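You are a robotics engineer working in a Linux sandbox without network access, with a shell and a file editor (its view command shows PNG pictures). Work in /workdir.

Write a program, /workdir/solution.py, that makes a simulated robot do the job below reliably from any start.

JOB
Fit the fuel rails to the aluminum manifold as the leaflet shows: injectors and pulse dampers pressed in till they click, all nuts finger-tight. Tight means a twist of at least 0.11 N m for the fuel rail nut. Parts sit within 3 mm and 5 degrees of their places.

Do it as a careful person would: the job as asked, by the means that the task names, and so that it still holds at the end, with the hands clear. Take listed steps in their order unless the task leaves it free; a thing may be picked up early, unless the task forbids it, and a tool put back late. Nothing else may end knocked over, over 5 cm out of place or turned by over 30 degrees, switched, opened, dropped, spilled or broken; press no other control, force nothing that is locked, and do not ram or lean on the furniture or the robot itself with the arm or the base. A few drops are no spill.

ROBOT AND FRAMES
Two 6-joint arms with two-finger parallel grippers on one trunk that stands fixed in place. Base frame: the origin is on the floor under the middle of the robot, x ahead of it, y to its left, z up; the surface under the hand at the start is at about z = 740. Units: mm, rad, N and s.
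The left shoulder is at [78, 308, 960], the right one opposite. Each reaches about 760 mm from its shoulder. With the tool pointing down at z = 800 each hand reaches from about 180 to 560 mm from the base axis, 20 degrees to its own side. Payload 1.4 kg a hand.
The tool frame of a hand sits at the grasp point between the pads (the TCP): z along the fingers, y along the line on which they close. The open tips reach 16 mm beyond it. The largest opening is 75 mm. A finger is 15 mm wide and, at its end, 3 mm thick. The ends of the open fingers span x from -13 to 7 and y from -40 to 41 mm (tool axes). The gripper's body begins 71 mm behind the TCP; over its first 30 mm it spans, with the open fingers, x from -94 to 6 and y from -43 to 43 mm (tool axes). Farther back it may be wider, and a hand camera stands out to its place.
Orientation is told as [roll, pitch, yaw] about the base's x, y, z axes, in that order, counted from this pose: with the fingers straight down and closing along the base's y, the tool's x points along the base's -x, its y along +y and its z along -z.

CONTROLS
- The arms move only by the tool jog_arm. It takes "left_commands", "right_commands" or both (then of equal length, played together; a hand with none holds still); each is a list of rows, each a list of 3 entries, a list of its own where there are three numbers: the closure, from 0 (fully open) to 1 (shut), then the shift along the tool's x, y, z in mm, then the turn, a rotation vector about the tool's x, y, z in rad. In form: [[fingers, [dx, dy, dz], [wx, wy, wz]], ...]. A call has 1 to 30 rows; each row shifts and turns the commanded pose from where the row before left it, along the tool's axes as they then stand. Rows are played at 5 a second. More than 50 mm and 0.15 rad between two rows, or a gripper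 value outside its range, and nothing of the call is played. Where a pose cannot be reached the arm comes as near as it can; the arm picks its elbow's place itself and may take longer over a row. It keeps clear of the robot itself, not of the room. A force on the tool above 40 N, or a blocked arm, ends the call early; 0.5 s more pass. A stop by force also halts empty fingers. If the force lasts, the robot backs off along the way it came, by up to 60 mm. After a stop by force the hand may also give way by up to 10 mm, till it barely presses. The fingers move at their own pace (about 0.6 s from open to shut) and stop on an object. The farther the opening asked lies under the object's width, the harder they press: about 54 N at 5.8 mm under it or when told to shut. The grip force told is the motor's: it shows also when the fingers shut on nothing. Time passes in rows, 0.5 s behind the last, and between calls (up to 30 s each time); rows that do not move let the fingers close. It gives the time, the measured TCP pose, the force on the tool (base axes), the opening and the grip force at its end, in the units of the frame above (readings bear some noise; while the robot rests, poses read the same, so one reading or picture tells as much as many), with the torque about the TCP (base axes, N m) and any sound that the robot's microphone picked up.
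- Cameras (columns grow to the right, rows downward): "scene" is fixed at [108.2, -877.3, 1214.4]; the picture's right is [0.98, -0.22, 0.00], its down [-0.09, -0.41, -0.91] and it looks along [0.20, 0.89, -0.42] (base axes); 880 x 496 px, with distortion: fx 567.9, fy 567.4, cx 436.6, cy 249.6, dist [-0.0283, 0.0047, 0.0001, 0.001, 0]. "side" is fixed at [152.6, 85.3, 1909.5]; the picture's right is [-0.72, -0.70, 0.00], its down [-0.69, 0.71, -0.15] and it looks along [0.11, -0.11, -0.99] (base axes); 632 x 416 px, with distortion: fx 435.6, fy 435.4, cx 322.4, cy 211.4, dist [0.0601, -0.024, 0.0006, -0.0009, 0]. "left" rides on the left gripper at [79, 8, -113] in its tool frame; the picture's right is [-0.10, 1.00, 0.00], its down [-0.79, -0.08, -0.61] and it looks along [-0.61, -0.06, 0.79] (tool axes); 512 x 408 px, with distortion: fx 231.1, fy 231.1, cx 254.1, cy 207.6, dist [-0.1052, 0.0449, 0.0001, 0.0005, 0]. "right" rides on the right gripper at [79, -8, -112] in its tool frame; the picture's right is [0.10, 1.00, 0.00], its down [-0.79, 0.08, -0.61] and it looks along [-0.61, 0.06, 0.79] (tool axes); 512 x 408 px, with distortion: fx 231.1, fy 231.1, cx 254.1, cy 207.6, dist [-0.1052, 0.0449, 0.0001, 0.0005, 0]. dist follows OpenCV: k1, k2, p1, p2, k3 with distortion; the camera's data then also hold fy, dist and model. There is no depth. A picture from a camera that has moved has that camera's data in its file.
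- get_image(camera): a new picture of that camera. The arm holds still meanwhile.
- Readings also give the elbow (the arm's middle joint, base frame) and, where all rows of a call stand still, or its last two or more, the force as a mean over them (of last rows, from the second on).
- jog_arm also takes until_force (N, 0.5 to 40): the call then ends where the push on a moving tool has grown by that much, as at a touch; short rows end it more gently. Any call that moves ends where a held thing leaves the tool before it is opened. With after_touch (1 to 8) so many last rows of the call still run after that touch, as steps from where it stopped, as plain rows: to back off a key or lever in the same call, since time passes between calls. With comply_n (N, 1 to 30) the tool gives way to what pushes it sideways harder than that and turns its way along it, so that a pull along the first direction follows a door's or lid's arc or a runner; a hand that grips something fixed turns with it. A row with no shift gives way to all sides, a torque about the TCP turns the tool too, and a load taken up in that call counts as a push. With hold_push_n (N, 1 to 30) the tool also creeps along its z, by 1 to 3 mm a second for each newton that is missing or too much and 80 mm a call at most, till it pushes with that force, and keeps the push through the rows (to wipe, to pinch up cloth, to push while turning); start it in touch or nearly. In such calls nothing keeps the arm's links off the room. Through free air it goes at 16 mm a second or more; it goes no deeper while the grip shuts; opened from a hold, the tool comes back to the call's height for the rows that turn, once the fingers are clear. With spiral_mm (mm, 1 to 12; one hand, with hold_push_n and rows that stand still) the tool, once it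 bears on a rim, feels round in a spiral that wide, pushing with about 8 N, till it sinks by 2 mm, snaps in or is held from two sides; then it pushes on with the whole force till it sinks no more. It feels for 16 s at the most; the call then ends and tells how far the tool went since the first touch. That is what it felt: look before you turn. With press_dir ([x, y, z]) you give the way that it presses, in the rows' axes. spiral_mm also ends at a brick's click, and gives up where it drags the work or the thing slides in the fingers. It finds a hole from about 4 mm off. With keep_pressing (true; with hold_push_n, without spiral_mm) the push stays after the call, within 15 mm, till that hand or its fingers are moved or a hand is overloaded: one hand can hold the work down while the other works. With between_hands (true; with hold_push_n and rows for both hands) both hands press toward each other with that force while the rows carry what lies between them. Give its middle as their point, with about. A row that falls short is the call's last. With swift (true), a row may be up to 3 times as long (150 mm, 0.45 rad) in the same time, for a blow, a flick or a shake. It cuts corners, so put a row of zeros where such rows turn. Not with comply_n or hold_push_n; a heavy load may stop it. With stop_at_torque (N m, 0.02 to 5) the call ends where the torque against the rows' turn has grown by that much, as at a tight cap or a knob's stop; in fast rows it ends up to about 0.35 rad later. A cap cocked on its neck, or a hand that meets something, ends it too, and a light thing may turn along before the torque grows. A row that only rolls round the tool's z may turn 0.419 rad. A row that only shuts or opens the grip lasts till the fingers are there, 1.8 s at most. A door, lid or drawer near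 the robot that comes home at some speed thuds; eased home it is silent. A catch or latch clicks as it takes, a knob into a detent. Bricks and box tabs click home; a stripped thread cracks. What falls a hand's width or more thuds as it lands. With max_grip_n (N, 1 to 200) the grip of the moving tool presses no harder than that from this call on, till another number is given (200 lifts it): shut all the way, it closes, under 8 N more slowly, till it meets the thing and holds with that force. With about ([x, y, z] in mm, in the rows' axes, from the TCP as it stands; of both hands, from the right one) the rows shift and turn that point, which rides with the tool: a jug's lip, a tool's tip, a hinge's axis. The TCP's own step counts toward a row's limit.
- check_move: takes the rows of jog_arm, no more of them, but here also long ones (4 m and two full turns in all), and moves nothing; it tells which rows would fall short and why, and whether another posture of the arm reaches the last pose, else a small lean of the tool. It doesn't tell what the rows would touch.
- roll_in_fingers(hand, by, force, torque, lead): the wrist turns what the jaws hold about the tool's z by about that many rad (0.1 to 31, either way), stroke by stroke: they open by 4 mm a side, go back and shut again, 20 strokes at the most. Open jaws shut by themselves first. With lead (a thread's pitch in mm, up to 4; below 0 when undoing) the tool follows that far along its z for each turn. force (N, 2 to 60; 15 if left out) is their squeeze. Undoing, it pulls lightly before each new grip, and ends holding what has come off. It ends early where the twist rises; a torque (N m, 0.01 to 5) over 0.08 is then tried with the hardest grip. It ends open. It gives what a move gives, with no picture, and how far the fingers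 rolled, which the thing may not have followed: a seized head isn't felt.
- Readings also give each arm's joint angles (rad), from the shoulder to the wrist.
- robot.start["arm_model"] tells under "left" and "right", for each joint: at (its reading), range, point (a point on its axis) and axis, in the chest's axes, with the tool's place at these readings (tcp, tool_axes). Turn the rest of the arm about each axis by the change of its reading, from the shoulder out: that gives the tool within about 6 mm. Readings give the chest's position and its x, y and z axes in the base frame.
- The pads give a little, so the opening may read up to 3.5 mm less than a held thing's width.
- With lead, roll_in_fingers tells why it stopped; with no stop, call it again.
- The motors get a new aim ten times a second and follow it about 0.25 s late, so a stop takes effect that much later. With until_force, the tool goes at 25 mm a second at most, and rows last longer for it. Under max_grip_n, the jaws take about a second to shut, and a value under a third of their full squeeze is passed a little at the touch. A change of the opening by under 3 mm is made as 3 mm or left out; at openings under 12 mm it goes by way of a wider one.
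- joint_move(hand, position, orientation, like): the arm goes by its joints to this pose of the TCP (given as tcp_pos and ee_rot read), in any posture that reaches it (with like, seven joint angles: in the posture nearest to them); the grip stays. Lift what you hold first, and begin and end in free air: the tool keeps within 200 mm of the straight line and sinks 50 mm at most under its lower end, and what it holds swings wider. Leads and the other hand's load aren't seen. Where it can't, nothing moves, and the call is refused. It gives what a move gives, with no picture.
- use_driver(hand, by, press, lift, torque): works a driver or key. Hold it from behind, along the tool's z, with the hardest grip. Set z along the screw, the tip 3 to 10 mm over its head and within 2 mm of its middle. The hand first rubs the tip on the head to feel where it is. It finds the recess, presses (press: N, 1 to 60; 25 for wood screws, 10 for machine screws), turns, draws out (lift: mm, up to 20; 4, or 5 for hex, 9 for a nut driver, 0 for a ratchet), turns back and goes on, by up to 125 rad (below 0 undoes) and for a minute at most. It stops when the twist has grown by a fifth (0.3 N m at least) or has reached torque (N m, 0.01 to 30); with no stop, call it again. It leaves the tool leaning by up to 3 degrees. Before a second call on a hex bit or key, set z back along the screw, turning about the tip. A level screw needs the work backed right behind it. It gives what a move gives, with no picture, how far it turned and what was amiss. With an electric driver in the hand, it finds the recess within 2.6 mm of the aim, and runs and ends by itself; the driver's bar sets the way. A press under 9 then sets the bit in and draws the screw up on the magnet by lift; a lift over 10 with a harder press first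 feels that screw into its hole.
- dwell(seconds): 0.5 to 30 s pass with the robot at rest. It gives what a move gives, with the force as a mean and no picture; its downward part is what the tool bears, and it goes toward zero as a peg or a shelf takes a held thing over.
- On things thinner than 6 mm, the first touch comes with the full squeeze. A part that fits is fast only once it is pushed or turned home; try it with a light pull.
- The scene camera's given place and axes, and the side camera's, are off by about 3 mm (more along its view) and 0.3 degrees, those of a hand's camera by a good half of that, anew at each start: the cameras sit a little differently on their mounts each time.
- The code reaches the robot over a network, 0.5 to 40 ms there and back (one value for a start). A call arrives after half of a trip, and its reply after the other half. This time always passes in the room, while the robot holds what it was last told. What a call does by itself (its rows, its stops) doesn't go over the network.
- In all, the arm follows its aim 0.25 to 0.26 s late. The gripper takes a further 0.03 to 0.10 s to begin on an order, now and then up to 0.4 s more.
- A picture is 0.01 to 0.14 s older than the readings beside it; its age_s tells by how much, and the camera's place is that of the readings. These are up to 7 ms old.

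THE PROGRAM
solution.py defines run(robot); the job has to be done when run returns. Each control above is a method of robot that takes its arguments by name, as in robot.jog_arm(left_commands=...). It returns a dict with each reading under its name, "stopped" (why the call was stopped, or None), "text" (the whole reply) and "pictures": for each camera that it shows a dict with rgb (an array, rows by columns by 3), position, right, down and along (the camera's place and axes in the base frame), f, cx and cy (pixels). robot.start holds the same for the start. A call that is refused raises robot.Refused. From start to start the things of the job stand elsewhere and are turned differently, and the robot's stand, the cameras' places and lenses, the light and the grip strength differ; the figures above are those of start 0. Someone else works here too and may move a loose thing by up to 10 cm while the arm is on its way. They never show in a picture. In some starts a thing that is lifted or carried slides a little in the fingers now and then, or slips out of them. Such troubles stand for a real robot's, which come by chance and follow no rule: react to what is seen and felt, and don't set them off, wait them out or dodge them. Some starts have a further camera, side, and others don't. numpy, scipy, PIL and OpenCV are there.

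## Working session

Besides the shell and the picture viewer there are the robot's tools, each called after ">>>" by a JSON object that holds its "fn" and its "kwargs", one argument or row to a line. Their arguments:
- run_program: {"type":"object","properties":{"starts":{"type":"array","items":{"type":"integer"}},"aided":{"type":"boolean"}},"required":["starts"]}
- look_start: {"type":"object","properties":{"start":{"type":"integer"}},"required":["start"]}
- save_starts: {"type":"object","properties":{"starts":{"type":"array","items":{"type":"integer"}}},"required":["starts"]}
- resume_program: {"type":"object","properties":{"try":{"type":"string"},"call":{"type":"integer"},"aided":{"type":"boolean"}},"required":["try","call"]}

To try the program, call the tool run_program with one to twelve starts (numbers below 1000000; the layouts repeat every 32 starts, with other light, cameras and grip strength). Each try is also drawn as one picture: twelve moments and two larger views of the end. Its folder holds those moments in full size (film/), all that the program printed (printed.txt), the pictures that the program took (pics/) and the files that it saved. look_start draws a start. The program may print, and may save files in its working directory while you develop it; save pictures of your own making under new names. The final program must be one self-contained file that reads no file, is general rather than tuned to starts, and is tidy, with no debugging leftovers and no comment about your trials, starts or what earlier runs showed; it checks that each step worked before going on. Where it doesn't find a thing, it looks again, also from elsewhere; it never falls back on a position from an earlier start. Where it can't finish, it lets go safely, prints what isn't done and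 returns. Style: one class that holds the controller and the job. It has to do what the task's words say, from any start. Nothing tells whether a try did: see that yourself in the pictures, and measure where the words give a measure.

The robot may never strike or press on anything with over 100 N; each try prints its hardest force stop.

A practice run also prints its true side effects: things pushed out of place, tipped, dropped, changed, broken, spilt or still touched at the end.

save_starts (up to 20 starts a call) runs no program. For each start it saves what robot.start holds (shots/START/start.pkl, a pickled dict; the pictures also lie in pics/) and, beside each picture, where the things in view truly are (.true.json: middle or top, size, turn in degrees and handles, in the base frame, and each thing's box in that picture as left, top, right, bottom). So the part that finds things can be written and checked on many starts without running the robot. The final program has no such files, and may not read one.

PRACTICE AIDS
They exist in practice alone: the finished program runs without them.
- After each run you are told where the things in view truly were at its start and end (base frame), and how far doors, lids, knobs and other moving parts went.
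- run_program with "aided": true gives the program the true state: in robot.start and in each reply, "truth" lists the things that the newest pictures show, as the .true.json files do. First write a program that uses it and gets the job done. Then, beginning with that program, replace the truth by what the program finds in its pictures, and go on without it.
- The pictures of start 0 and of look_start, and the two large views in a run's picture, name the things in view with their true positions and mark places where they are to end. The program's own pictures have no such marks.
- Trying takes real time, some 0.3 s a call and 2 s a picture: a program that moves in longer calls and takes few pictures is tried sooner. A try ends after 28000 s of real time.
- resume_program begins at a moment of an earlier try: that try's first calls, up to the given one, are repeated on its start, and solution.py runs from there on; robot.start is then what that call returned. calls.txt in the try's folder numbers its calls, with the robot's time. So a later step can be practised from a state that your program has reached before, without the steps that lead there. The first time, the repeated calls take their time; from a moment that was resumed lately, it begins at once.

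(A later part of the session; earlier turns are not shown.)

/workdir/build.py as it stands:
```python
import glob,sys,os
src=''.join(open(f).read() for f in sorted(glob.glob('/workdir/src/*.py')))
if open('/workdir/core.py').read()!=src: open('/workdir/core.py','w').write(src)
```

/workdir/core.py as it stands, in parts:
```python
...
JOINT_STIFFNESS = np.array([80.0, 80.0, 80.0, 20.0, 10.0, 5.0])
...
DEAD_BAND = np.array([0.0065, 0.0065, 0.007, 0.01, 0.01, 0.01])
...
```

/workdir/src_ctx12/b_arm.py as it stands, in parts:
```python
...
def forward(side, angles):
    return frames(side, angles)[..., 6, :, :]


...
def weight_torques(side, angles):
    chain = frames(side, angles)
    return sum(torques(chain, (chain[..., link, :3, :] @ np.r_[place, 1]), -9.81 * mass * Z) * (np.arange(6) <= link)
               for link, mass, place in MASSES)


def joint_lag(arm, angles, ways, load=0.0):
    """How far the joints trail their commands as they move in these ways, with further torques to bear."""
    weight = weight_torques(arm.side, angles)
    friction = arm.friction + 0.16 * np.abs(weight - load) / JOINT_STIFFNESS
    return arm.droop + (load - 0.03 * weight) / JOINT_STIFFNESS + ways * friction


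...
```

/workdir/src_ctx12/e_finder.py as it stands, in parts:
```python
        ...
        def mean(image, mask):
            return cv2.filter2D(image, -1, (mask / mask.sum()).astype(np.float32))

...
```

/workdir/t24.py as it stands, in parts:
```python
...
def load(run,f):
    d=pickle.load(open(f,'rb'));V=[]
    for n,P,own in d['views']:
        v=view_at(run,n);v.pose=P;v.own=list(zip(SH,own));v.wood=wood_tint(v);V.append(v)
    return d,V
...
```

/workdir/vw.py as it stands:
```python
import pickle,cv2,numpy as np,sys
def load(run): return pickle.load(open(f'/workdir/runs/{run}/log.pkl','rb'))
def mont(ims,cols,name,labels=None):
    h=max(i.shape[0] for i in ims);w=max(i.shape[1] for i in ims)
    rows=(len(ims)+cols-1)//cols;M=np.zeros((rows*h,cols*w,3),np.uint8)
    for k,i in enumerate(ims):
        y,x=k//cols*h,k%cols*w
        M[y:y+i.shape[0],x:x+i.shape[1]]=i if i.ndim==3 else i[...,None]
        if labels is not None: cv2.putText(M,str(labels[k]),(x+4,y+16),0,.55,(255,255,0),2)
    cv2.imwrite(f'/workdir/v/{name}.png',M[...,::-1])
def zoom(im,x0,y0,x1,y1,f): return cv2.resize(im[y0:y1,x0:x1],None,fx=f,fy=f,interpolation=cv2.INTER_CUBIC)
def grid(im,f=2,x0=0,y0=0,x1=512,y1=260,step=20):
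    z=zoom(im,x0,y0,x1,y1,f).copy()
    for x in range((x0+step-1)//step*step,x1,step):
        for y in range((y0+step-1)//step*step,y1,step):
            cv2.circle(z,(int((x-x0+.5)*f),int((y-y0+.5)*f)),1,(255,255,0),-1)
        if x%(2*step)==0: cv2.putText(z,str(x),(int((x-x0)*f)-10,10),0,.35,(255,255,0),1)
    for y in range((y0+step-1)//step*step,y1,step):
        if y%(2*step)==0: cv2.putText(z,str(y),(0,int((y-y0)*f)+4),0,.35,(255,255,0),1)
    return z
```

>>> {"fn": "run_program", "kwargs": {
  "starts": [41,40,36,33,38],
  "aided": true
}}

```text
start 41: the program ran to its end; ended at 334 s after 218 calls; force stops 0; side effects: none; picture: runs/039_start41/film.png
truly, at the start (base frame, mm): rail spacer middle [440.0, -119.0, 758.0], turned -156.0 degrees; rail spacer middle [690.0, -328.0, 758.0], turned 166.0 degrees; rail spacer middle [360.0, -246.0, 758.0], turned 18.0 degrees; rail spacer middle [411.0, -434.0, 758.0], turned -158.0 degrees; fuel rail middle [383.0, 210.0, 761.0], turned -84.0 degrees; fuel rail middle [368.0, -73.0, 761.0], turned 95.0 degrees; fuel injector middle [633.0, 239.0, 749.0], turned 86.0 degrees; fuel injector middle [394.0, 400.0, 749.0], turned -63.0 degrees; fuel injector middle [704.0, 454.0, 749.0], turned 44.0 degrees; fuel injector middle [477.0, 474.0, 749.0], turned -148.0 degrees; fuel injector middle [662.0, 307.0, 749.0], turned -164.0 degrees; fuel injector middle [590.0, 502.0, 749.0], turned -66.0 degrees; fuel rail nut middle [449.0, -154.0, 761.0], turned -10.0 degrees; fuel rail nut middle [483.0, -224.0, 761.0], turned -77.0 degrees; fuel rail nut middle [445.0, -192.0, 761.0], turned -70.0 degrees; fuel rail nut middle [683.0, -162.0, 745.0], turned -124.0 degrees
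truly, at the end (base frame, mm): rail spacer middle [440.0, -119.0, 758.0], turned -156.0 degrees; rail spacer middle [690.0, -328.0, 758.0], turned 166.0 degrees; rail spacer middle [360.0, -246.0, 758.0], turned 18.0 degrees; rail spacer middle [411.0, -434.0, 758.0], turned -158.0 degrees; fuel rail middle [383.0, 210.0, 761.0], turned -84.0 degrees; fuel rail middle [368.0, -73.0, 761.0], turned 95.0 degrees; fuel injector middle [633.0, 239.0, 749.0], turned 86.0 degrees; fuel injector middle [394.0, 400.0, 749.0], turned -63.0 degrees; fuel injector middle [704.0, 454.0, 749.0], turned 44.0 degrees; fuel injector middle [477.0, 474.0, 749.0], turned -148.0 degrees; fuel injector middle [662.0, 307.0, 749.0], turned -164.0 degrees; fuel injector middle [590.0, 502.0, 749.0], turned -66.0 degrees; fuel rail nut middle [449.0, -154.0, 761.0], turned -10.0 degrees; fuel rail nut middle [483.0, -224.0, 761.0], turned -77.0 degrees; fuel rail nut middle [445.0, -192.0, 761.0], turned -70.0 degrees; fuel rail nut middle [683.0, -162.0, 745.0], turned -124.0 degrees

start 40: the program ran to its end; ended at 348 s after 218 calls; force stops 0; side effects: none; picture: runs/039_start40/film.png
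truly, at the start (base frame, mm): rail spacer middle [330.0, -226.0, 758.0], turned 159.0 degrees; rail spacer middle [700.0, -286.0, 758.0], turned 68.0 degrees; rail spacer middle [751.0, -387.0, 758.0], turned 62.0 degrees; rail spacer middle [624.0, -555.0, 758.0], turned -1.0 degrees; fuel rail middle [367.0, 59.0, 761.0], turned 95.0 degrees; fuel rail middle [385.0, -221.0, 761.0], turned -93.0 degrees; fuel injector middle [709.0, 66.0, 749.0], turned 16.0 degrees; fuel injector middle [467.0, 79.0, 749.0], turned -135.0 degrees; fuel injector middle [386.0, 259.0, 749.0], turned 140.0 degrees; fuel injector middle [544.0, 341.0, 749.0], turned 84.0 degrees; fuel injector middle [690.0, -67.0, 749.0], turned -111.0 degrees; fuel injector middle [628.0, 78.0, 749.0], turned -8.0 degrees; fuel rail nut middle [329.0, -147.0, 745.0], turned -90.0 degrees; fuel rail nut middle [495.0, -393.0, 761.0], turned -76.0 degrees; fuel rail nut middle [606.0, -282.0, 745.0], turned 149.0 degrees; fuel rail nut middle [456.0, -454.0, 761.0], turned 105.0 degrees
truly, at the end (base frame, mm): rail spacer middle [330.0, -226.0, 758.0], turned 159.0 degrees; rail spacer middle [700.0, -286.0, 758.0], turned 68.0 degrees; rail spacer middle [751.0, -387.0, 758.0], turned 62.0 degrees; rail spacer middle [624.0, -555.0, 758.0], turned -1.0 degrees; fuel rail middle [367.0, 59.0, 761.0], turned 95.0 degrees; fuel rail middle [385.0, -221.0, 761.0], turned -93.0 degrees; fuel injector middle [709.0, 66.0, 749.0], turned 16.0 degrees; fuel injector middle [467.0, 79.0, 749.0], turned -135.0 degrees; fuel injector middle [386.0, 259.0, 749.0], turned 140.0 degrees; fuel injector middle [544.0, 341.0, 749.0], turned 84.0 degrees; fuel injector middle [690.0, -67.0, 749.0], turned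 -111.0 degrees; fuel injector middle [628.0, 78.0, 749.0], turned -8.0 degrees; fuel rail nut middle [329.0, -147.0, 745.0], turned -90.0 degrees; fuel rail nut middle [495.0, -393.0, 761.0], turned -76.0 degrees; fuel rail nut middle [606.0, -282.0, 745.0], turned 149.0 degrees; fuel rail nut middle [456.0, -454.0, 761.0], turned 105.0 degrees

start 36: the program ran to its end; ended at 330 s after 225 calls; force stops 0; side effects: none; picture: runs/039_start36/film.png
truly, at the start (base frame, mm): rail spacer middle [657.0, 89.0, 758.0], turned 173.0 degrees; rail spacer middle [714.0, 10.0, 758.0], turned 146.0 degrees; rail spacer middle [340.0, -354.0, 758.0], turned 174.0 degrees; rail spacer middle [493.0, -421.0, 758.0], turned -68.0 degrees; fuel rail middle [303.0, 221.0, 761.0], turned -95.0 degrees; fuel rail middle [301.0, -66.0, 761.0], turned -87.0 degrees; fuel injector middle [646.0, 294.0, 749.0], turned 160.0 degrees; fuel injector middle [585.0, 483.0, 749.0], turned 99.0 degrees; fuel injector middle [380.0, 252.0, 749.0], turned -164.0 degrees; fuel injector middle [471.0, 450.0, 749.0], turned -115.0 degrees; fuel injector middle [636.0, 404.0, 749.0], turned 141.0 degrees; fuel injector middle [316.0, 416.0, 749.0], turned -81.0 degrees; fuel rail nut middle [360.0, -269.0, 745.0], turned 130.0 degrees; fuel rail nut middle [433.0, -224.0, 761.0], turned -77.0 degrees; fuel rail nut middle [531.0, -158.0, 761.0], turned 129.0 degrees; fuel rail nut middle [410.0, -406.0, 745.0], turned -73.0 degrees
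truly, at the end (base frame, mm): rail spacer middle [657.0, 89.0, 758.0], turned 173.0 degrees; rail spacer middle [714.0, 10.0, 758.0], turned 146.0 degrees; rail spacer middle [340.0, -354.0, 758.0], turned 174.0 degrees; rail spacer middle [493.0, -421.0, 758.0], turned -68.0 degrees; fuel rail middle [303.0, 221.0, 761.0], turned -95.0 degrees; fuel rail middle [301.0, -66.0, 761.0], turned -87.0 degrees; fuel injector middle [646.0, 294.0, 749.0], turned 160.0 degrees; fuel injector middle [585.0, 483.0, 749.0], turned 99.0 degrees; fuel injector middle [380.0, 252.0, 749.0], turned -164.0 degrees; fuel injector middle [471.0, 450.0, 749.0], turned -115.0 degrees; fuel injector middle [636.0, 404.0, 749.0], turned 141.0 degrees; fuel injector middle [316.0, 416.0, 749.0], turned -81.0 degrees; fuel rail nut middle [360.0, -269.0, 745.0], turned 130.0 degrees; fuel rail nut middle [433.0, -224.0, 761.0], turned -77.0 degrees; fuel rail nut middle [531.0, -158.0, 761.0], turned 129.0 degrees; fuel rail nut middle [410.0, -406.0, 745.0], turned -73.0 degrees

start 33: the program ran to its end; ended at 335 s after 217 calls; force stops 0; side effects: none; picture: runs/039_start33/film.png
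truly, at the start (base frame, mm): rail spacer middle [370.0, -227.0, 758.0], turned 16.0 degrees; rail spacer middle [566.0, -190.0, 758.0], turned 12.0 degrees; rail spacer middle [256.0, -444.0, 758.0], turned -166.0 degrees; rail spacer middle [572.0, -369.0, 758.0], turned 170.0 degrees; fuel rail middle [197.0, 80.0, 761.0], turned -87.0 degrees; fuel rail middle [206.0, -225.0, 761.0], turned -92.0 degrees; fuel injector middle [563.0, 303.0, 749.0], turned -18.0 degrees; fuel injector middle [308.0, 145.0, 749.0], turned 29.0 degrees; fuel injector middle [422.0, 358.0, 749.0], turned -117.0 degrees; fuel injector middle [519.0, 196.0, 749.0], turned -37.0 degrees; fuel injector middle [227.0, 258.0, 749.0], turned -104.0 degrees; fuel injector middle [292.0, 387.0, 749.0], turned 74.0 degrees; fuel rail nut middle [474.0, -325.0, 761.0], turned 115.0 degrees; fuel rail nut middle [333.0, -324.0, 761.0], turned -77.0 degrees; fuel rail nut middle [431.0, -492.0, 745.0], turned 106.0 degrees; fuel rail nut middle [528.0, -330.0, 745.0], turned -21.0 degrees
truly, at the end (base frame, mm): rail spacer middle [370.0, -227.0, 758.0], turned 16.0 degrees; rail spacer middle [566.0, -190.0, 758.0], turned 12.0 degrees; rail spacer middle [256.0, -444.0, 758.0], turned -166.0 degrees; rail spacer middle [572.0, -369.0, 758.0], turned 170.0 degrees; fuel rail middle [197.0, 80.0, 761.0], turned -87.0 degrees; fuel rail middle [206.0, -225.0, 761.0], turned -92.0 degrees; fuel injector middle [563.0, 303.0, 749.0], turned -18.0 degrees; fuel injector middle [308.0, 145.0, 749.0], turned 29.0 degrees; fuel injector middle [422.0, 358.0, 749.0], turned -117.0 degrees; fuel injector middle [519.0, 196.0, 749.0], turned -37.0 degrees; fuel injector middle [227.0, 258.0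, 749.0], turned -104.0 degrees; fuel injector middle [292.0, 387.0, 749.0], turned 74.0 degrees; fuel rail nut middle [474.0, -325.0, 761.0], turned 115.0 degrees; fuel rail nut middle [333.0, -324.0, 761.0], turned -77.0 degrees; fuel rail nut middle [431.0, -492.0, 745.0], turned 106.0 degrees; fuel rail nut middle [528.0, -330.0, 745.0], turned -21.0 degrees

start 38: the program ran to its end; ended at 333 s after 225 calls; force stops 0; side effects: none; picture: runs/039_start38/film.png
truly, at the start (base frame, mm): rail spacer middle [550.0, -332.0, 758.0], turned 0.0 degrees; rail spacer middle [517.0, -439.0, 758.0], turned -95.0 degrees; rail spacer middle [219.0, -442.0, 758.0], turned 4.0 degrees; rail spacer middle [185.0, -225.0, 758.0], turned 33.0 degrees; fuel rail middle [223.0, 135.0, 761.0], turned -90.0 degrees; fuel rail middle [239.0, -160.0, 761.0], turned -88.0 degrees; fuel injector middle [339.0, 431.0, 749.0], turned -104.0 degrees; fuel injector middle [292.0, 175.0, 749.0], turned -15.0 degrees; fuel injector middle [508.0, 412.0, 749.0], turned -152.0 degrees; fuel injector middle [667.0, 228.0, 749.0], turned -48.0 degrees; fuel injector middle [555.0, 266.0, 749.0], turned -47.0 degrees; fuel injector middle [220.0, 334.0, 749.0], turned -174.0 degrees; fuel rail nut middle [237.0, -335.0, 745.0], turned -133.0 degrees; fuel rail nut middle [333.0, -274.0, 761.0], turned -77.0 degrees; fuel rail nut middle [442.0, -344.0, 761.0], turned 108.0 degrees; fuel rail nut middle [431.0, -205.0, 761.0], turned -130.0 degrees
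truly, at the end (base frame, mm): rail spacer middle [550.0, -332.0, 758.0], turned 0.0 degrees; rail spacer middle [517.0, -439.0, 758.0], turned -95.0 degrees; rail spacer middle [219.0, -442.0, 758.0], turned 4.0 degrees; rail spacer middle [185.0, -225.0, 758.0], turned 33.0 degrees; fuel rail middle [223.0, 135.0, 761.0], turned -90.0 degrees; fuel rail middle [239.0, -160.0, 761.0], turned -88.0 degrees; fuel injector middle [339.0, 431.0, 749.0], turned -104.0 degrees; fuel injector middle [292.0, 175.0, 749.0], turned -15.0 degrees; fuel injector middle [508.0, 412.0, 749.0], turned -152.0 degrees; fuel injector middle [667.0, 228.0, 749.0], turned -48.0 degrees; fuel injector middle [555.0, 266.0, 749.0], turned -47.0 degrees; fuel injector middle [220.0, 334.0, 749.0], turned -174.0 degrees; fuel rail nut middle [237.0, -335.0, 745.0], turned -133.0 degrees; fuel rail nut middle [333.0, -274.0, 761.0], turned -77.0 degrees; fuel rail nut middle [442.0, -344.0, 761.0], turned 108.0 degrees; fuel rail nut middle [431.0, -205.0, 761.0], turned -130.0 degrees
```

```bash
cd /workdir; cat > t36.py <<'EOF'
from dev import *
np.set_printoptions(precision=1,linewidth=200)
s=int(sys.argv[1]);D=pickle.load(open(f'runs/039_start{s}/lag.pkl','rb'))
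for d in D[int(sys.argv[2]):int(sys.argv[3])]:
    W=weight_torques(1,d['angles'])
    print(d['tag'][:4],'a',(d['angles'][1:4]*57.3).round(),'W',W[1:4],'step',((d['goal']-d['before'])*1000)[:4],'trail',(d['trail']*1000)[:4],'err',((d['angles']-d['goal'])*1000)[:4],(forward(1,d['goal'])-forward(1,d['angles']))[:3,3])
EOF
python3 t36.py 41 0 48
```

```text
trav a [ -6.  20. -29.] W [4.1 4.9 0.3] step [-48.6 -30.1  22.  -28.5] trail [ -9.1 -14.7  11.  -10.9] err [0. 0. 0. 0.] [0. 0. 0.]
trav a [ 24.  14. -71.] W [8.  4.9 0.7] step [-64.8  19.3   2.5 -57.5] trail [ -1.6  16.8  15.2 -13.8] err [0. 0. 0. 0.] [0. 0. 0.]
down a [ 24.  14. -71.] W [7.9 4.9 0.7] step [ -0.1   9.   12.8 -21.8] trail [ -0.1  16.9  10.5 -12. ] err [-1.5  1.   5.6 -2.6] [1.5 0.4 2. ]
down a [ 24.  15. -71.] W [7.9 4.9 0.7] step [ -0.1   9.   12.8 -21.8] trail [ -3.8  17.2   8.3 -11. ] err [-3.   0.7  6.4 -2.8] [1.9 0.8 2.1]
down a [ 24.  15. -71.] W [7.9 4.9 0.7] step [ -0.1   9.   12.8 -21.8] trail [ -0.2  17.5   6.2 -10.1] err [-1.5  0.3  7.3 -3.2] [1.8 0.1 2.2]
alon a [ 24.  15. -71.] W [7.9 4.9 0.7] step [  5.4  20.7  -5.4 -16.8] trail [  4.5  17.7 -26.3  -7.5] err [ 4.9  0.3  6.7 -4.8] [ 0.6 -1.4  2. ]
alon a [ 24.  14. -71.] W [8.  4.9 0.7] step [  5.4  20.7  -5.4 -16.8] trail [  4.   17.1 -25.6  -7. ] err [ 5.   1.   4.9 -4.6] [ 0.1 -1.3  1.7]
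down a [ 24.  14. -71.] W [8.  4.9 0.7] step [ -0.1   9.   12.8 -21.8] trail [-6.4 18.  14.1 -9.4] err [-0.7  0.  -3.3 -1.1] [-1.   1.1 -1.2]
dwel a [ 24.  14. -71.] W [8.  4.9 0.7] step [ 1.7 -0.8  3.5  0.2] trail [ -5.4  17.2  14.2 -10.2] err [-1.7  0.8 -3.5 -0.2] [-0.8  1.1 -0.9]
trav a [ 31.  -3. -53.] W [8.9 5.  0.5] step [ 73.9   9.8 -26.1  29. ] trail [  3.3  22.5 -23.3  14.8] err [0. 0. 0. 0.] [0. 0. 0.]
down a [ 32.  -3. -52.] W [9.  4.9 0.5] step [  0.1   6.   15.2 -21.2] trail [  3.5  18.3  16.  -12.6] err [ 4.5  2.3 -4.5  4.4] [ 0.3 -1.1 -0.1]
down a [ 32.  -3. -52.] W [9.  4.9 0.5] step [  0.1   6.   15.2 -21.2] trail [  3.1  17.9  14.8 -14.6] err [ 4.9  2.2 -1.9  5.2] [ 1.6 -1.9  0.7]
down a [ 32.  -3. -52.] W [9.  4.9 0.5] step [  0.1   6.   15.2 -21.2] trail [  3.3  17.5  15.  -17.2] err [ 4.9  2.4 -1.9  6.7] [ 1.9 -1.6  0.9]
alon a [ 32.  -3. -53.] W [9.  4.9 0.5] step [  2.1  16.6   0.2 -17.2] trail [ 4.  16.6 10.6 -9. ] err [ 4.1  2.8  3.2 -3.1] [ 1.1 -1.6  2. ]
alon a [ 32.  -3. -53.] W [9.  4.9 0.5] step [  2.1  16.6   0.2 -17.2] trail [  3.3  16.  -19.7  -5.8] err [ 4.7  3.2 -1.5 -5.3] [-0.6 -2.6  0.6]
down a [ 32.  -3. -53.] W [9.  4.9 0.5] step [  0.1   6.   15.2 -21.2] trail [-1.7 15.3 11.2 -9. ] err [ 0.5  3.4  2.3 -1.1] [0.7 0.3 2.1]
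dwel a [ 32.  -3. -53.] W [9.  4.9 0.5] step [-1.9 -3.1 -3.4  1.6] trail [-3.1 15.6 10.1 -8.5] err [ 1.9  3.1  3.4 -1.6] [0.9 0.3 2.3]
trav a [ 24.  19. -81.] W [8.  4.8 0.8] step [ -2.  -24.4  60.3 -84. ] trail [ -5.9 -24.2  14.5 -12.4] err [0. 0. 0. 0.] [0. 0. 0.]
down a [ 24.  19. -81.] W [8.  4.8 0.8] step [  0.1  10.9  10.9 -21.8] trail [  1.3  18.3  12.6 -10.6] err [ 6.8 -1.7  0.8 -2.3] [ 0.7 -3.1 -0.7]
down a [ 24.  19. -81.] W [8.  4.8 0.8] step [  0.1  10.9  10.9 -21.8] trail [ -2.8  18.4  11.3 -10.8] err [ 1.6 -1.1  2.  -1.7] [ 0.5 -0.8 -0. ]
down a [ 24.  19. -81.] W [8.  4.8 0.8] step [  0.1  10.9  10.9 -21.8] trail [ 1.3 19.1  9.6 -9.8] err [ 6.8 -1.3  3.  -2. ] [ 1.1 -1.8  0.3]
alon a [ 24.  19. -81.] W [8.  4.8 0.8] step [  2.   24.2 -10.8 -13.6] trail [  1.2  19.  -21.2  -8.4] err [ 6.8 -0.9 -0.4 -3.2] [-0.2 -2.2 -0.8]
alon a [ 24.  19. -82.] W [8.  4.8 0.8] step [  2.   24.2 -10.8 -13.6] trail [  2.4  18.5 -19.9  -6.2] err [ 5.8  0.2 -1.9 -4.7] [-1.  -2.1 -1. ]
down a [ 24.  19. -81.] W [8.  4.8 0.8] step [  0.1  10.9  10.9 -21.8] trail [-3.6 17.5  8.  -7.6] err [ 2.4  1.3  4.2 -2.3] [1.1 0.  1.8]
dwel a [ 24.  19. -81.] W [8.  4.8 0.8] step [-2.7 -2.4 -2.5 -0.3] trail [ -3.9  16.5   9.7 -10.2] err [2.7 2.4 2.5 0.3] [1.2 0.  2. ]
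trav a [ 31.   5. -72.] W [9.  5.  0.8] step [-81.9  11.1 -20.1  13.5] trail [ -4.8  20.  -24.4  17.2] err [0. 0. 0. 0.] [0. 0. 0.]
down a [ 31.   5. -72.] W [9.  5.  0.8] step [ -0.1   8.7  11.9 -20.6] trail [-6.2 20.1 10.7 -9.4] err [-1.3  0.3  0.9  0.5] [0.9 0.7 0.5]
down a [ 32.   5. -72.] W [9.  5.  0.8] step [ -0.1   8.7  11.9 -20.6] trail [-5.9 18.2  8.4 -7.2] err [-1.5  2.4  2.9 -1.8] [1.1 0.4 1.9]
down a [ 32.   5. -72.] W [9.  5.  0.8] step [ -0.1   8.7  11.9 -20.6] trail [-4.3 17.2  7.2 -9.8] err [-3.2  2.9  3.9  1. ] [ 1.9 -0.2  2.7]
alon a [ 32.   5. -72.] W [9.  5.  0.8] step [  0.7  22.5 -11.  -11.6] trail [  4.2  15.5 -18.4 -11. ] err [ 3.8  4.3 -4.9  2.2] [-1.4 -1.   0.6]
alon a [ 32.   5. -72.] W [9.  5.  0.8] step [  0.7  22.5 -11.  -11.6] trail [  5.2  14.8 -17.3 -11.1] err [ 3.   4.1 -4.6  1.6] [-1.5 -1.1  0.5]
down a [ 32.   5. -72.] W [9.  5.  0.8] step [ -0.1   8.7  11.9 -20.6] trail [ 1.9 15.2  7.3 -9.9] err [1.3 3.2 3.3 0.1] [ 0.3 -2.2  2.5]
dwel a [ 32.   5. -72.] W [9.  5.  0.8] step [-1.4 -4.1 -2.2 -0.2] trail [  1.9  14.3   8.3 -10. ] err [1.4 4.1 2.2 0.2] [ 0.1 -2.1  2.6]
trav a [ 30.   7. -74.] W [8.8 5.  0.8] step [-27.   -9.5   3.3  -1.7] trail [ -6.4 -25.4  14.2 -17.1] err [0. 0. 0. 0.] [0. 0. 0.]
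down a [ 30.   7. -74.] W [8.8 5.  0.8] step [ -0.1   8.9  11.9 -20.7] trail [-5.4 17.9  6.  -8.6] err [-2.4 -0.2  4.2 -1.3] [1.2 0.  1. ]
down a [ 30.   7. -74.] W [8.8 5.  0.8] step [ -0.1   8.9  11.9 -20.7] trail [ -5.1  17.7   5.  -14. ] err [-2.8  0.3  4.   4.6] [ 2.2 -0.6  1.8]
down a [ 30.   7. -74.] W [8.8 5.  0.8] step [ -0.1   8.9  11.9 -20.7] trail [-1.7 18.8  1.7 -9.9] err [-1.2 -0.7  6.6 -0.5] [ 1.6 -1.   1.7]
alon a [ 30.   7. -74.] W [8.8 5.  0.8] step [  9.2  18.3  -7.5 -15.9] trail [  4.7  18.5 -22.1 -11. ] err [ 3.3 -0.1 -0.2  0.4] [-0.8 -1.6 -0.1]
alon a [ 30.   6. -74.] W [8.8 5.  0.8] step [  9.2  18.3  -7.5 -15.9] trail [  4.   15.8 -11.6 -12.2] err [  3.8   2.9 -10.8   1.5] [-2.9  0.3 -2. ]
down a [ 30.   7. -74.] W [8.8 5.  0.8] step [ -0.1   8.9  11.9 -20.7] trail [ -5.5  16.1  11.3 -10.1] err [-2.5  2.3 -3.9 -0.7] [-0.1  2.1 -0.2]
dwel a [ 30.   7. -74.] W [8.8 5.  0.8] step [ 2.7 -3.   4.8 -0.6] trail [ -5.3  15.3  12.1 -11.5] err [-2.7  3.  -4.8  0.6] [0.  2.1 0. ]
trav a [ 63. -47. -49.] W [12.1  5.3  0.7] step [ 53.4  22.6 -40.6  23.2] trail [ -0.2  26.2 -23.2  12.1] err [0. 0. 0. 0.] [0. 0. 0.]
down a [ 63. -47. -49.] W [12.1  5.3  0.7] step [  0.1   1.5  20.8 -22.4] trail [  0.8  26.6   8.9 -10.7] err [ 5.9 -2.8  0.5 -0.4] [ 1.2 -3.6 -1.5]
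down a [ 63. -47. -49.] W [12.1  5.3  0.7] step [  0.1   1.5  20.8 -22.4] trail [ -4.1  23.5   8.8 -11.6] err [ 1.8  0.6 -0.1  1.2] [ 0.9 -1.3  0.4]
down a [ 63. -47. -49.] W [12.1  5.3  0.7] step [  0.1   1.5  20.8 -22.4] trail [  0.9  23.1  11.1 -15.1] err [ 5.7  0.8 -1.5  3.8] [ 1.8 -2.8  0.3]
alon a [ 63. -47. -49.] W [12.1  5.3  0.7] step [  1.6  29.3 -33.1   3.6] trail [  0.8  28.6 -21.9  15.5] err [ 5.8 -4.4  0.5 -1.7] [ 0.7 -3.7 -2.6]
alon a [ 63. -47. -49.] W [12.1  5.3  0.7] step [  1.6  29.3 -33.1   3.6] trail [ -0.   27.4 -23.9  13.7] err [ 6.6 -2.1  2.1  0.3] [ 1.5 -2.8 -0.4]
down a [ 63. -47. -49.] W [12.1  5.3  0.7] step [  0.1   1.5  20.8 -22.4] trail [ -4.1  25.4   9.7 -14.1] err [ 1.8  0.6 -0.8  2.3] [ 0.8 -0.8  0.3]
```

```bash
cd /workdir && cat > t37.py <<'EOF'
from dev import *
np.set_printoptions(precision=1,linewidth=200)
for s in (41,40,36,33,38):
    D=[d for d in pickle.load(open(f'runs/039_start{s}/lag.pkl','rb')) if d['tag']!='dwell']
    A=np.array([d['angles'] for d in D]);W=weight_torques(1,A);tr=np.array([d['trail'] for d in D])*1000;w=np.array([d['ways'] for d in D]);st=np.array([d['goal']-d['before'] for d in D])*1000
    tv=np.array([d['tag']=='travel' for d in D])
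    M=np.array([(forward(1,d['goal'])-forward(1,d['angles']))[:3,3] for d in D])[~tv]
    print(s,'miss mean',M.mean(0),'rms',np.sqrt((M**2).mean(0)),'droop',D[-1]['droop']*1000,'fric',D[-1]['friction']*1000)
    for k in range(5):
        m=(st[:,k]*w[:,k]>5)
        X=np.c_[np.ones(len(D)),w[:,k],(W[:,k]-W[m,k].mean())/JOINT_STIFFNESS[k]*10,w[:,k]*(np.abs(W[:,k])-np.abs(W[m,k]).mean())/JOINT_STIFFNESS[k]*10,w[:,k]*tv,w[:,k]*np.minimum(np.abs(st[:,k]),25)/10*~tv-w[:,k]*1.5*~tv][m]
        c=np.linalg.solve(X.T@X+.3*np.eye(6),X.T@tr[m,k]);r=tr[m,k]-X@c
        print('   j',k,m.sum(),'off,fric,W%,|W|%,travel,step',c,'res %.1f'%r.std(),'ac %.2f'%np.corrcoef(r[1:],r[:-1])[0,1])
EOF
python3 t37.py
```

```text
41 miss mean [ 0.6 -0.   0.7] rms [1.4 1.5 2.3] droop [ -0.4   1.9 -16.2  13.7  -0.5  -1.6] fric [ 3.9  5.2  5.4  4.2  9.9 10.4]
   j 0 36 off,fric,W%,|W|%,travel,step [-0.2  3.7  0.   0.  -0.4 -1.1] res 2.1 ac 0.07
   j 1 141 off,fric,W%,|W|%,travel,step [-2.3 22.3  0.5 16.4  2.   0.7] res 3.4 ac 0.38
   j 2 181 off,fric,W%,|W|%,travel,step [ -9.8  14.7 -13.4   9.7   3.7   1.3] res 8.0 ac 0.44
   j 3 172 off,fric,W%,|W|%,travel,step [ 6.4 12.6 -5.9  2.5  1.   0.8] res 6.0 ac 0.54
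   j 4 23 off,fric,W%,|W|%,travel,step [-0.   8.1 -5.2  3.1  2.4 -5.4] res 2.8 ac 0.22
40 miss mean [0.5 0.5 1.1] rms [1.7 1.6 4.2] droop [ 0.6  2.6 -2.1 -3.  -2.6 -0.3] fric [ 5.4  5.9  5.4  6.8  7.  10.8]
   j 0 36 off,fric,W%,|W|%,travel,step [ 0.8  2.4  0.   0.   3.3 -4.1] res 2.7 ac 0.44
   j 1 136 off,fric,W%,|W|%,travel,step [-4.1 24.3 -4.2 10.8  0.4  0.8] res 5.6 ac 0.43
   j 2 184 off,fric,W%,|W|%,travel,step [ -1.8  11.1  17.6 -15.2   0.3   4.6] res 10.4 ac 0.20
   j 3 185 off,fric,W%,|W|%,travel,step [-2.2 10.9 -1.7 13.7  2.2  5.5] res 6.8 ac 0.36
   j 4 24 off,fric,W%,|W|%,travel,step [-2.   6.3 -7.7  5.4  2.3 -3.3] res 4.0 ac -0.37
36 miss mean [0.4 0.4 1.4] rms [1.6 1.6 3.3] droop [ 0.5 -0.4 -6.2  4.5  1.1  0.7] fric [ 4.4  4.2  2.4  5.7  9.6 10.6]
   j 0 40 off,fric,W%,|W|%,travel,step [ 0.4  3.7  0.   0.   1.8 -1.2] res 2.2 ac -0.11
   j 1 158 off,fric,W%,|W|%,travel,step [ 0.  19.3 -0.2 12.2  4.7  1.3] res 4.5 ac 0.54
   j 2 183 off,fric,W%,|W|%,travel,step [-8.3 14.4  0.4 14.   3.8 -0.5] res 7.8 ac 0.46
   j 3 185 off,fric,W%,|W|%,travel,step [ 0.8  7.1 -8.4 13.8  5.5  4.2] res 5.3 ac 0.50
   j 4 29 off,fric,W%,|W|%,travel,step [  0.5   9.  -12.6   8.4   1.4  -2.3] res 4.9 ac 0.05
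33 miss mean [-0.1 -0.3  0.1] rms [1.7 1.5 2.9] droop [-1.2  1.5 -5.6  4.2  3.3  2.9] fric [6.7 2.5 4.8 9.2 8.9 8.3]
   j 0 33 off,fric,W%,|W|%,travel,step [-2.   5.4  0.   0.   1.6 -2.2] res 2.5 ac -0.17
   j 1 155 off,fric,W%,|W|%,travel,step [ 0.4 14.7 -1.6 13.3  7.   1.4] res 5.2 ac 0.53
   j 2 175 off,fric,W%,|W|%,travel,step [ -7.5  12.5 -22.2   3.1   5.3   4.1] res 10.6 ac 0.45
   j 3 179 off,fric,W%,|W|%,travel,step [ 2.2 14.2  0.5 17.1 -0.7 -1.3] res 6.9 ac 0.43
   j 4 24 off,fric,W%,|W|%,travel,step [ 2.9  7.8 -7.   2.3  2.2 -4.7] res 2.8 ac -0.29
38 miss mean [ 0.5  0.7 -0.3] rms [1.9 2.  3. ] droop [ 2.  -0.1 -3.1 -0.3 -3.3 -1.7] fric [4.4 3.9 2.5 6.5 7.5 5.9]
   j 0 37 off,fric,W%,|W|%,travel,step [ 1.4  4.9  0.   0.   0.3 -0.2] res 3.9 ac 0.12
   j 1 175 off,fric,W%,|W|%,travel,step [-0.3 15.1 -1.6 14.4  5.7  0.7] res 5.8 ac 0.62
   j 2 180 off,fric,W%,|W|%,travel,step [-4.6 11.9 -9.6  0.2  4.1  1.8] res 9.8 ac 0.43
   j 3 191 off,fric,W%,|W|%,travel,step [ 1.5  9.5 -7.4 10.7  0.3  3.5] res 6.6 ac 0.45
   j 4 27 off,fric,W%,|W|%,travel,step [ -1.4   8.2 -11.    9.1   0.3  -4.7] res 4.5 ac -0.07
```

```bash
cd /workdir && cat > t36.py <<'EOF'
from dev import *
np.set_printoptions(precision=0,linewidth=200)
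s=int(sys.argv[1]);D=pickle.load(open(f'runs/039_start{s}/lag.pkl','rb'))
f=lambda v:' '.join('%4.0f'%x for x in v)
n=0
for i in [i for i,d in enumerate(D) if d['tag']=='dwell']:
    G=D[i-7:i+1];M=np.array([(forward(1,d['goal'])-forward(1,d['angles']))[:3,3] for d in G])
    if np.abs(M).max()>float(sys.argv[2]) and n<int(sys.argv[3]):
        n+=1;print('a',f(G[1]['goal']*57.3),'W',f(weight_torques(1,G[1]['angles'])[1:4]),'droop',f(G[0]['droop'][1:4]*1000),'fric',f(G[0]['friction'][1:4]*1000))
        for d,m in zip(G,M): print(' ',d['tag'][:4],'step',f((d['goal']-d['before'])[1:4]*1000),'| trail',f(d['trail'][1:4]*1000),'| err',f((d['angles']-d['goal'])[1:4]*1000),'| mm',f(m))
EOF
python3 t36.py 41 5 4; python3 t36.py 40 7 3
```

```text
a  -27   64  -45  -67  -18   -3 W   12    6    1 droop   -0   -0    2 fric    5    4    8
  trav step   24  -18    9 | trail   26  -27   20 | err    0    0    0 | mm    0    0    0
  down step    4   17  -21 | trail   29    1   -6 | err   -4   11   -9 | mm    0   -0    1
  down step    4   17  -21 | trail   21   11  -13 | err    4    0   -1 | mm    2    2    3
  down step    4   17  -21 | trail   20   11  -15 | err    5    1    2 | mm    2    0    4
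  alon step   37  -53   15 | trail   39  -52   29 | err  -13   32  -12 | mm    4    1    3
  alon step   37  -53   15 | trail   22  -15   12 | err    5   -7    7 | mm    1    2    2
  down step    4   17  -21 | trail   21   -6   -8 | err    5   17   -6 | mm    3   -1    9
  dwel step   -5  -19   13 | trail   21   -8   -0 | err    5   19  -13 | mm    2   -0    9
a   19   61  -44  -61  -19  -32 W   12    5    1 droop    0   -4    4 fric    5    4    7
  trav step   29    4  -15 | trail   22    9  -19 | err    0    0    0 | mm    0    0    0
  down step    3   19  -21 | trail   25  -12    3 | err   -0   22  -17 | mm    2   -1    6
  down step    3   19  -21 | trail   26   -8   -1 | err   -0   15  -10 | mm    1   -1    4
  down step    3   19  -21 | trail   25   -7   -1 | err    0   14   -9 | mm    2   -2    4
  alon step   33  -43    9 | trail   27  -28   22 | err   -2    5   -3 | mm   -0    1    1
  alon step   33  -43    9 | trail   28  -28   16 | err   -2    4    4 | mm    1    2    1
  down step    3   19  -21 | trail   25   14  -15 | err    1  -11    7 | mm   -0   -2   -3
  dwel step   -1   11   -6 | trail   25   14  -14 | err    1  -11    6 | mm   -0   -2   -2
a  -30   64  -48  -62  -13  -29 W   12    6    1 droop    1   -8    5 fric    5    5    7
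  trav step   60  -51   -4 | trail   37  -47   23 | err    0    0    0 | mm    0    0    0
  down step    2   20  -22 | trail   29    2   -9 | err    0    5   -3 | mm    1    1    2
  down step    2   20  -22 | trail   21   20  -18 | err    8  -16    7 | mm   -1    0   -0
  down step    2   20  -22 | trail   20    6   -9 | err    8    1   -3 | mm    1    1    5
  alon step   38  -54   16 | trail   25  -26   19 | err    4   -2   -2 | mm    1    2    2
  alon step   38  -54   16 | trail   34  -38   23 | err   -5   10   -4 | mm    2    1    0
  down step    2   20  -22 | trail   28    2  -11 | err    2    4    0 | mm    1   -1    3
  dwel step   -2   -5    3 | trail   28    1   -8 | err    2    5   -3 | mm    0   -1    3
a   18   50  -32  -26    2    2 W   11    5    0 droop    1   -8    7 fric    5    7    9
  trav step  -17   35   -7 | trail  -29    4    1 | err    0    0    0 | mm    0    0    0
  down step    3   19  -22 | trail   21  -11    7 | err    2   18  -10 | mm    3   -1    5
  down step    3   19  -22 | trail   20   -8    4 | err    3   13   -5 | mm    3    0    5
  down step    3   19  -22 | trail   19   -8    2 | err    4   11   -2 | mm    3    0    5
  alon step    8   14  -21 | trail   21  -11    3 | err    3   13   -3 | mm    3   -0    4
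  alon step    8   14  -21 | trail   20  -12    1 | err    4   11    1 | mm    4   -0    4
  down step    3   19  -22 | trail   18   -6   -1 | err    5    3    2 | mm    2   -1    3
  dwel step   -3   -8    4 | trail   20  -10    5 | err    3    8   -4 | mm    2   -1    3
a  -37   66  -53  -68    2  -12 W   13    6    1 droop   -3   -3    3 fric    4    4    6
  trav step   39  -94  -14 | trail   15    9  -16 | err    0    0    0 | mm    0    0    0
  down step   -1   26  -25 | trail  -39   17  -24 | err   -0   -6   10 | mm    3    3   -1
  down step   -1   26  -25 | trail  -33   12  -21 | err   -7    1    5 | mm    1    0   -3
  down step   -1   26  -25 | trail  -37   34  -34 | err   -2  -22   17 | mm    2    4   -8
  alon step   49  -78   29 | trail   31  -21   17 | err   -8    5   -3 | mm   -1   -1   -4
  alon step   49  -78   29 | trail   11   12   -2 | err   13  -30   17 | mm   -2   -1   -1
  down step   -1   26  -25 | trail  -49   37  -36 | err    9  -23   17 | mm   -1   -1   -1
  dwel step   -9   24  -18 | trail  -49   39  -37 | err    9  -24   18 | mm   -1   -1   -1
a  -45   64  -53  -56  -29  -34 W   12    5    1 droop   -4    3   -2 fric    4    4    8
  trav step  -19   16   48 | trail  -29    6    6 | err    0    0    0 | mm    0    0    0
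  down step   -3   30  -27 | trail  -27   -3  -18 | err  -10   17   -1 | mm    3   -0    0
  down step   -3   30  -27 | trail  -22   32  -28 | err  -15  -20    9 | mm   -1    2  -16
  down step   -3   30  -27 | trail  -21   32  -29 | err  -16  -18    8 | mm   -0    3  -16
  alon step   35  -49   12 | trail   18   -5    7 | err    5  -10    2 | mm   -0    1   -0
  alon step   35  -49   12 | trail   27  -13   13 | err   -6    1   -5 | mm   -0    1   -4
  down step   -3   30  -27 | trail  -30   -3  -16 | err   -6   18   -5 | mm    2   -1    3
  dwel step    7  -19    6 | trail  -30   -4  -16 | err   -7   19   -6 | mm    2   -0    2
a  -33   69  -55  -67  -20  -30 W   13    6    1 droop   -2   -2   -2 fric    3    2    7
  trav step   23  -35  -55 | trail   28  -20  -11 | err    0    0    0 | mm    0    0    0
  down step    1   22  -23 | trail   22   -2  -13 | err    4   11   -5 | mm    4    3    6
  down step    1   22  -23 | trail   18  -31   -0 | err    6   39  -16 | mm    5   -2   18
  down step    1   22  -23 | trail   21   13  -21 | err    4   -7    6 | mm    1    0    1
  alon step   48  -76   28 | trail   16    3    4 | err    9  -22    9 | mm    1    4   -2
  alon step   48  -76   28 | trail   30  -28   18 | err   -7   11   -6 | mm    2    3   -1
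  down step    1   22  -23 | trail   25   -4  -13 | err   -0   12   -4 | mm    2   -0    4
  dwel step    1  -14    5 | trail   26   -6  -11 | err   -1   14   -5 | mm    2   -0    4
```

```bash
cd /workdir && cat > t38.py <<'EOF'
from dev import *
np.set_printoptions(precision=1,linewidth=200)
arm=Record(side=1,droop=np.zeros(6),friction=DEAD_BAND*.8)
for s in (41,40,36,33,38):
    D=[d for d in pickle.load(open(f'runs/039_start{s}/lag.pkl','rb')) if d['tag']!='dwell']
    A=np.array([d['angles'] for d in D]);tr=np.array([d['trail'] for d in D]);w=np.array([d['ways'] for d in D]);st=np.array([d['goal']-d['before'] for d in D])
    r=(tr-joint_lag(arm,A,w))*1000;tag=np.array([d['tag'] for d in D]);t=np.array([d['clock'] for d in D])
    print(s)
    for lo,hi in((-70,-45),(-45,-30),(-30,-10),(-10,15),(15,90)):
        out=''
        for g in('travel','down','along'):
            m=(tag==g)&(A[:,2]*57.3>lo)&(A[:,2]*57.3<hi)
            out+=' | %s %2d '%(g[:3],m.sum())+(' '.join('%3.0f±%-2.0f'%(r[m,k].mean(),r[m,k].std()) for k in(1,2,3)) if m.sum() else ' '*20)
        print('  %3d'%lo,out)
    m=A[:,2]>-.5
    print('   by time',[r[m&(t>a)&(t<a+60),1:4].mean(0).round() for a in range(0,300,60)])
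EOF
python3 t38.py 2>&1 | grep -v Warn
```

```text
41
  -70  | tra  4   8±6  -20±13  10±8  | dow 18   1±4   -9±8    6±6  | alo 10   1±4   -8±9    6±5 
  -45  | tra  8   2±4   -9±9    7±8  | dow 30   0±4  -12±9   10±7  | alo 14   1±5  -14±12   9±5 
  -30  | tra  4   3±1  -10±2   10±4  | dow 16  -0±5   -9±4   10±4  | alo  8  -2±5   -7±8    9±4 
  -10  | tra  8  -0±1   -3±3    4±4  | dow 32  -1±2   -6±5    7±6  | alo 16  -2±2   -4±6    8±6 
   15  | tra  4   1±1   -4±3    6±5  | dow 12  -1±2   -6±3   11±4  | alo  6  -2±2   -4±2   13±4 
   by time [array([-1., -3.,  4.]), array([-4., -2.,  6.]), array([  4., -11.,   9.]), array([ 1., -7.,  9.]), array([-1., -9., 13.])]
40
  -70  | tra  9  -3±6   10±14  -3±7  | dow 33  -5±8    0±15  -4±7  | alo 17  -3±8    8±14  -4±9 
  -45  | tra  5  -2±1    5±7   -7±2  | dow 23  -2±5   -5±10  -1±7  | alo 11   1±5   -3±9   -1±4 
  -30  | tra  6   4±2   -6±5   -0±3  | dow 24   0±5   -9±7    5±5  | alo 12  -1±5   -3±8    6±8 
  -10  | tra  3  -4±1    4±6   -3±5  | dow 12  -7±2   -6±5    6±6  | alo  6  -8±2    1±7    8±6 
   15  | tra  5  -1±4    2±2   -6±2  | dow 16   4±3   -6±5   -2±6  | alo  8   5±2   -2±4   -2±8 
   by time [array([ 2., -9.,  6.]), array([-7., -3., 11.]), array([-1., -3., -2.]), array([-5., -4.,  7.]), array([ 1., -4.,  0.])]
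36
  -70  | tra  0                      | dow  0                      | alo  0                     
  -45  | tra  6   8±6  -10±6    6±5  | dow 22   1±6  -12±11   7±6  | alo 11   1±9  -15±8   11±5 
  -30  | tra  6   1±3   -1±6   -1±5  | dow 22   0±3   -9±8    6±6  | alo 11   1±2  -11±6    9±6 
  -10  | tra  9   2±3   -5±6    5±5  | dow 40  -0±4   -5±6    7±5  | alo 20  -0±5   -7±7   10±5 
   15  | tra  8  -1±3    1±3    0±4  | dow 28   0±4   -5±5    5±5  | alo 14  -0±4   -1±7    4±6 
   by time [array([ 0., -6.,  8.]), array([ 1., -4.,  3.]), array([-0., -7.,  8.]), array([-0., -5.,  5.]), array([ 1., -4.,  5.])]
33
  -70  | tra  4   5±6  -11±11   5±7  | dow 16   7±7   -6±17   2±10 | alo  8   3±10 -18±19   5±6 
  -45  | tra  5   7±8  -14±13   7±7  | dow 20  -2±7  -16±8    9±7  | alo 10  -2±8   -5±12   4±7 
  -30  | tra  2   1±2   -0±3   -1±0  | dow  8  -2±6  -10±9    3±7  | alo  4  -6±7  -13±9    6±5 
  -10  | tra  3   1±2   -3±2    3±3  | dow 12  -5±3   -5±5    0±4  | alo  6  -7±3    4±9    0±4 
   15  | tra 14   1±4   -1±6   -1±8  | dow 52  -1±4   -5±6    2±6  | alo 26  -2±4   -3±7    2±5 
   by time [array([-2., -2.,  5.]), array([-2., -1., -0.]), array([-4., -5.,  2.]), array([-1., -6.,  2.]), array([ 1., -5.,  1.])]
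38
  -70  | tra  2  -3±6    4±9   -7±10 | dow  8   7±8   -3±22   3±9  | alo  4  -7±8    1±9   -0±4 
  -45  | tra  1  19±0  -32±0   17±0  | dow  5  -1±3  -17±17   4±7  | alo  3  -2±2   -3±12   1±6 
  -30  | tra  6   4±5   -8±10   3±7  | dow 23  -1±7   -9±12   3±8  | alo 11  -6±7   -5±8    3±5 
  -10  | tra  8   1±4   -3±4    2±4  | dow 32  -3±5   -4±8    3±6  | alo 16  -4±5   -2±11   5±6 
   15  | tra 12   1±3   -0±4    1±8  | dow 44  -2±5   -5±5    1±6  | alo 22  -3±4   -4±7    1±6 
   by time [array([-4., -3.,  1.]), array([-1., -6.,  4.]), array([-3., -6.,  2.]), array([-4., -7.,  5.]), array([ 0.,  1., -2.])]
```

```bash
cd /workdir && cat > t39.py <<'EOF'
from dev import *
np.set_printoptions(precision=1,linewidth=200)
arm=Record(side=1,droop=np.zeros(6),friction=DEAD_BAND*.8)
G=[]
for s in (41,40,36,33,38):
    D=pickle.load(open(f'runs/039_start{s}/lag.pkl','rb'))
    G+=[D[i-7:i+1] for i,d in enumerate(D) if d['tag']=='dwell' and D[i-7]['tag']=='travel']
g=lambda k:np.array([[d[k] for d in x] for x in G])
A,tr,w,st=g('angles'),g('trail'),g('ways'),g('goal')-g('before')
r=(tr-joint_lag(arm,A,w))*1000
print(len(G),'dt',np.diff(g('clock')).mean(0))
for name,ok in(('folded',A[:,0,2]>-.45),('extended',A[:,0,2]<-.45)):
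  print(name)
  for j in (1,2,3):
    for a in(1,-1):
      for b in (1,-1):
        m=ok&(w[:,0,j]==a)&(w[:,4,j]==b)
        if m.sum()>2: print(' j',j,'trav%+d down%+.1f along%+d'%(a,w[m,1,j].mean(),b),'n%2d'%m.sum(),' '.join('%4.0f±%-2.0f'%(r[m,k,j].mean(),r[m,k,j].std()) for k in range(8)),'| step',(st[m][:,[1,4],j].mean(0)*1000).round())
EOF
python3 t39.py 2>&1 | grep -v Warn
```

```text
137 dt [1.1 1.1 1.2 1.2 1.2 1.2 1.5]
folded
 j 1 trav+1 down+1.0 along+1 n35    2±3     1±4     0±5    -1±5    -2±5    -3±5    -4±5    -4±5  | step [ 9. 21.]
 j 1 trav-1 down+0.9 along+1 n52    1±3    -1±3    -1±4    -1±4    -2±5    -2±5    -3±5    -3±5  | step [11. 23.]
 j 2 trav+1 down+1.0 along+1 n26   -2±5    -4±5    -5±5    -6±6    -8±6    -8±6    -7±6    -7±6  | step [15.  7.]
 j 2 trav+1 down+1.0 along-1 n37   -2±5    -4±4    -6±5    -7±5    -2±7     0±7    -5±6    -5±6  | step [ 12. -11.]
 j 2 trav-1 down+1.0 along+1 n 7   -1±6    -3±4    -3±4    -2±5    -7±5    -8±9   -10±10  -11±10 | step [16.  5.]
 j 2 trav-1 down+0.9 along-1 n17   -4±6    -4±6    -7±7    -9±7    -5±7    -1±10   -5±9    -6±8  | step [ 12. -14.]
 j 3 trav+1 down-1.0 along-1 n28    1±5     2±5     3±5     4±6     5±6     6±6     5±7     6±8  | step [-22. -18.]
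 j 3 trav-1 down-1.0 along-1 n57    2±7     4±5     4±7     5±7     5±6     5±7     4±7     4±7  | step [-24. -19.]
extended
 j 1 trav+1 down+0.3 along+1 n43    3±7     1±6    -0±7    -1±8     0±7    -1±8    -1±6    -1±6  | step [ 1. 27.]
 j 1 trav-1 down+0.7 along+1 n 7    5±6     1±5     2±6     0±6    -2±3    -1±3    -2±5    -2±5  | step [ 3. 21.]
 j 2 trav+1 down+1.0 along+1 n 4   -9±7    -9±14   -6±20  -13±13  -16±10  -12±14  -15±3   -17±4  | step [21.  6.]
 j 2 trav+1 down+1.0 along-1 n 9   -8±7   -10±13   -7±13   -6±13   -3±11   -4±9    -5±8    -6±7  | step [ 17. -40.]
 j 2 trav-1 down+1.0 along+1 n 8  -12±14   -9±7   -14±16   -9±7   -10±7   -12±12  -17±13  -17±14 | step [27.  6.]
 j 2 trav-1 down+1.0 along-1 n29   -3±16   -8±11   -9±15   -9±12   -5±15   -5±17   -5±15   -6±15 | step [ 22. -36.]
 j 3 trav+1 down-1.0 along+1 n14    0±9     3±8     3±9     2±11    3±8     1±9     2±8     4±9  | step [-24.   9.]
 j 3 trav+1 down-1.0 along-1 n14    2±9     1±5     2±9     2±5     5±4     8±8     7±8     8±9  | step [-24. -13.]
 j 3 trav-1 down-1.0 along+1 n15    3±8     5±10    7±9     4±10    0±6     1±9     1±8     2±8  | step [-21.  11.]
 j 3 trav-1 down-1.0 along-1 n 7    8±6     8±7     8±6     8±6     9±8     9±6     9±6    11±6  | step [-22. -13.]
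```

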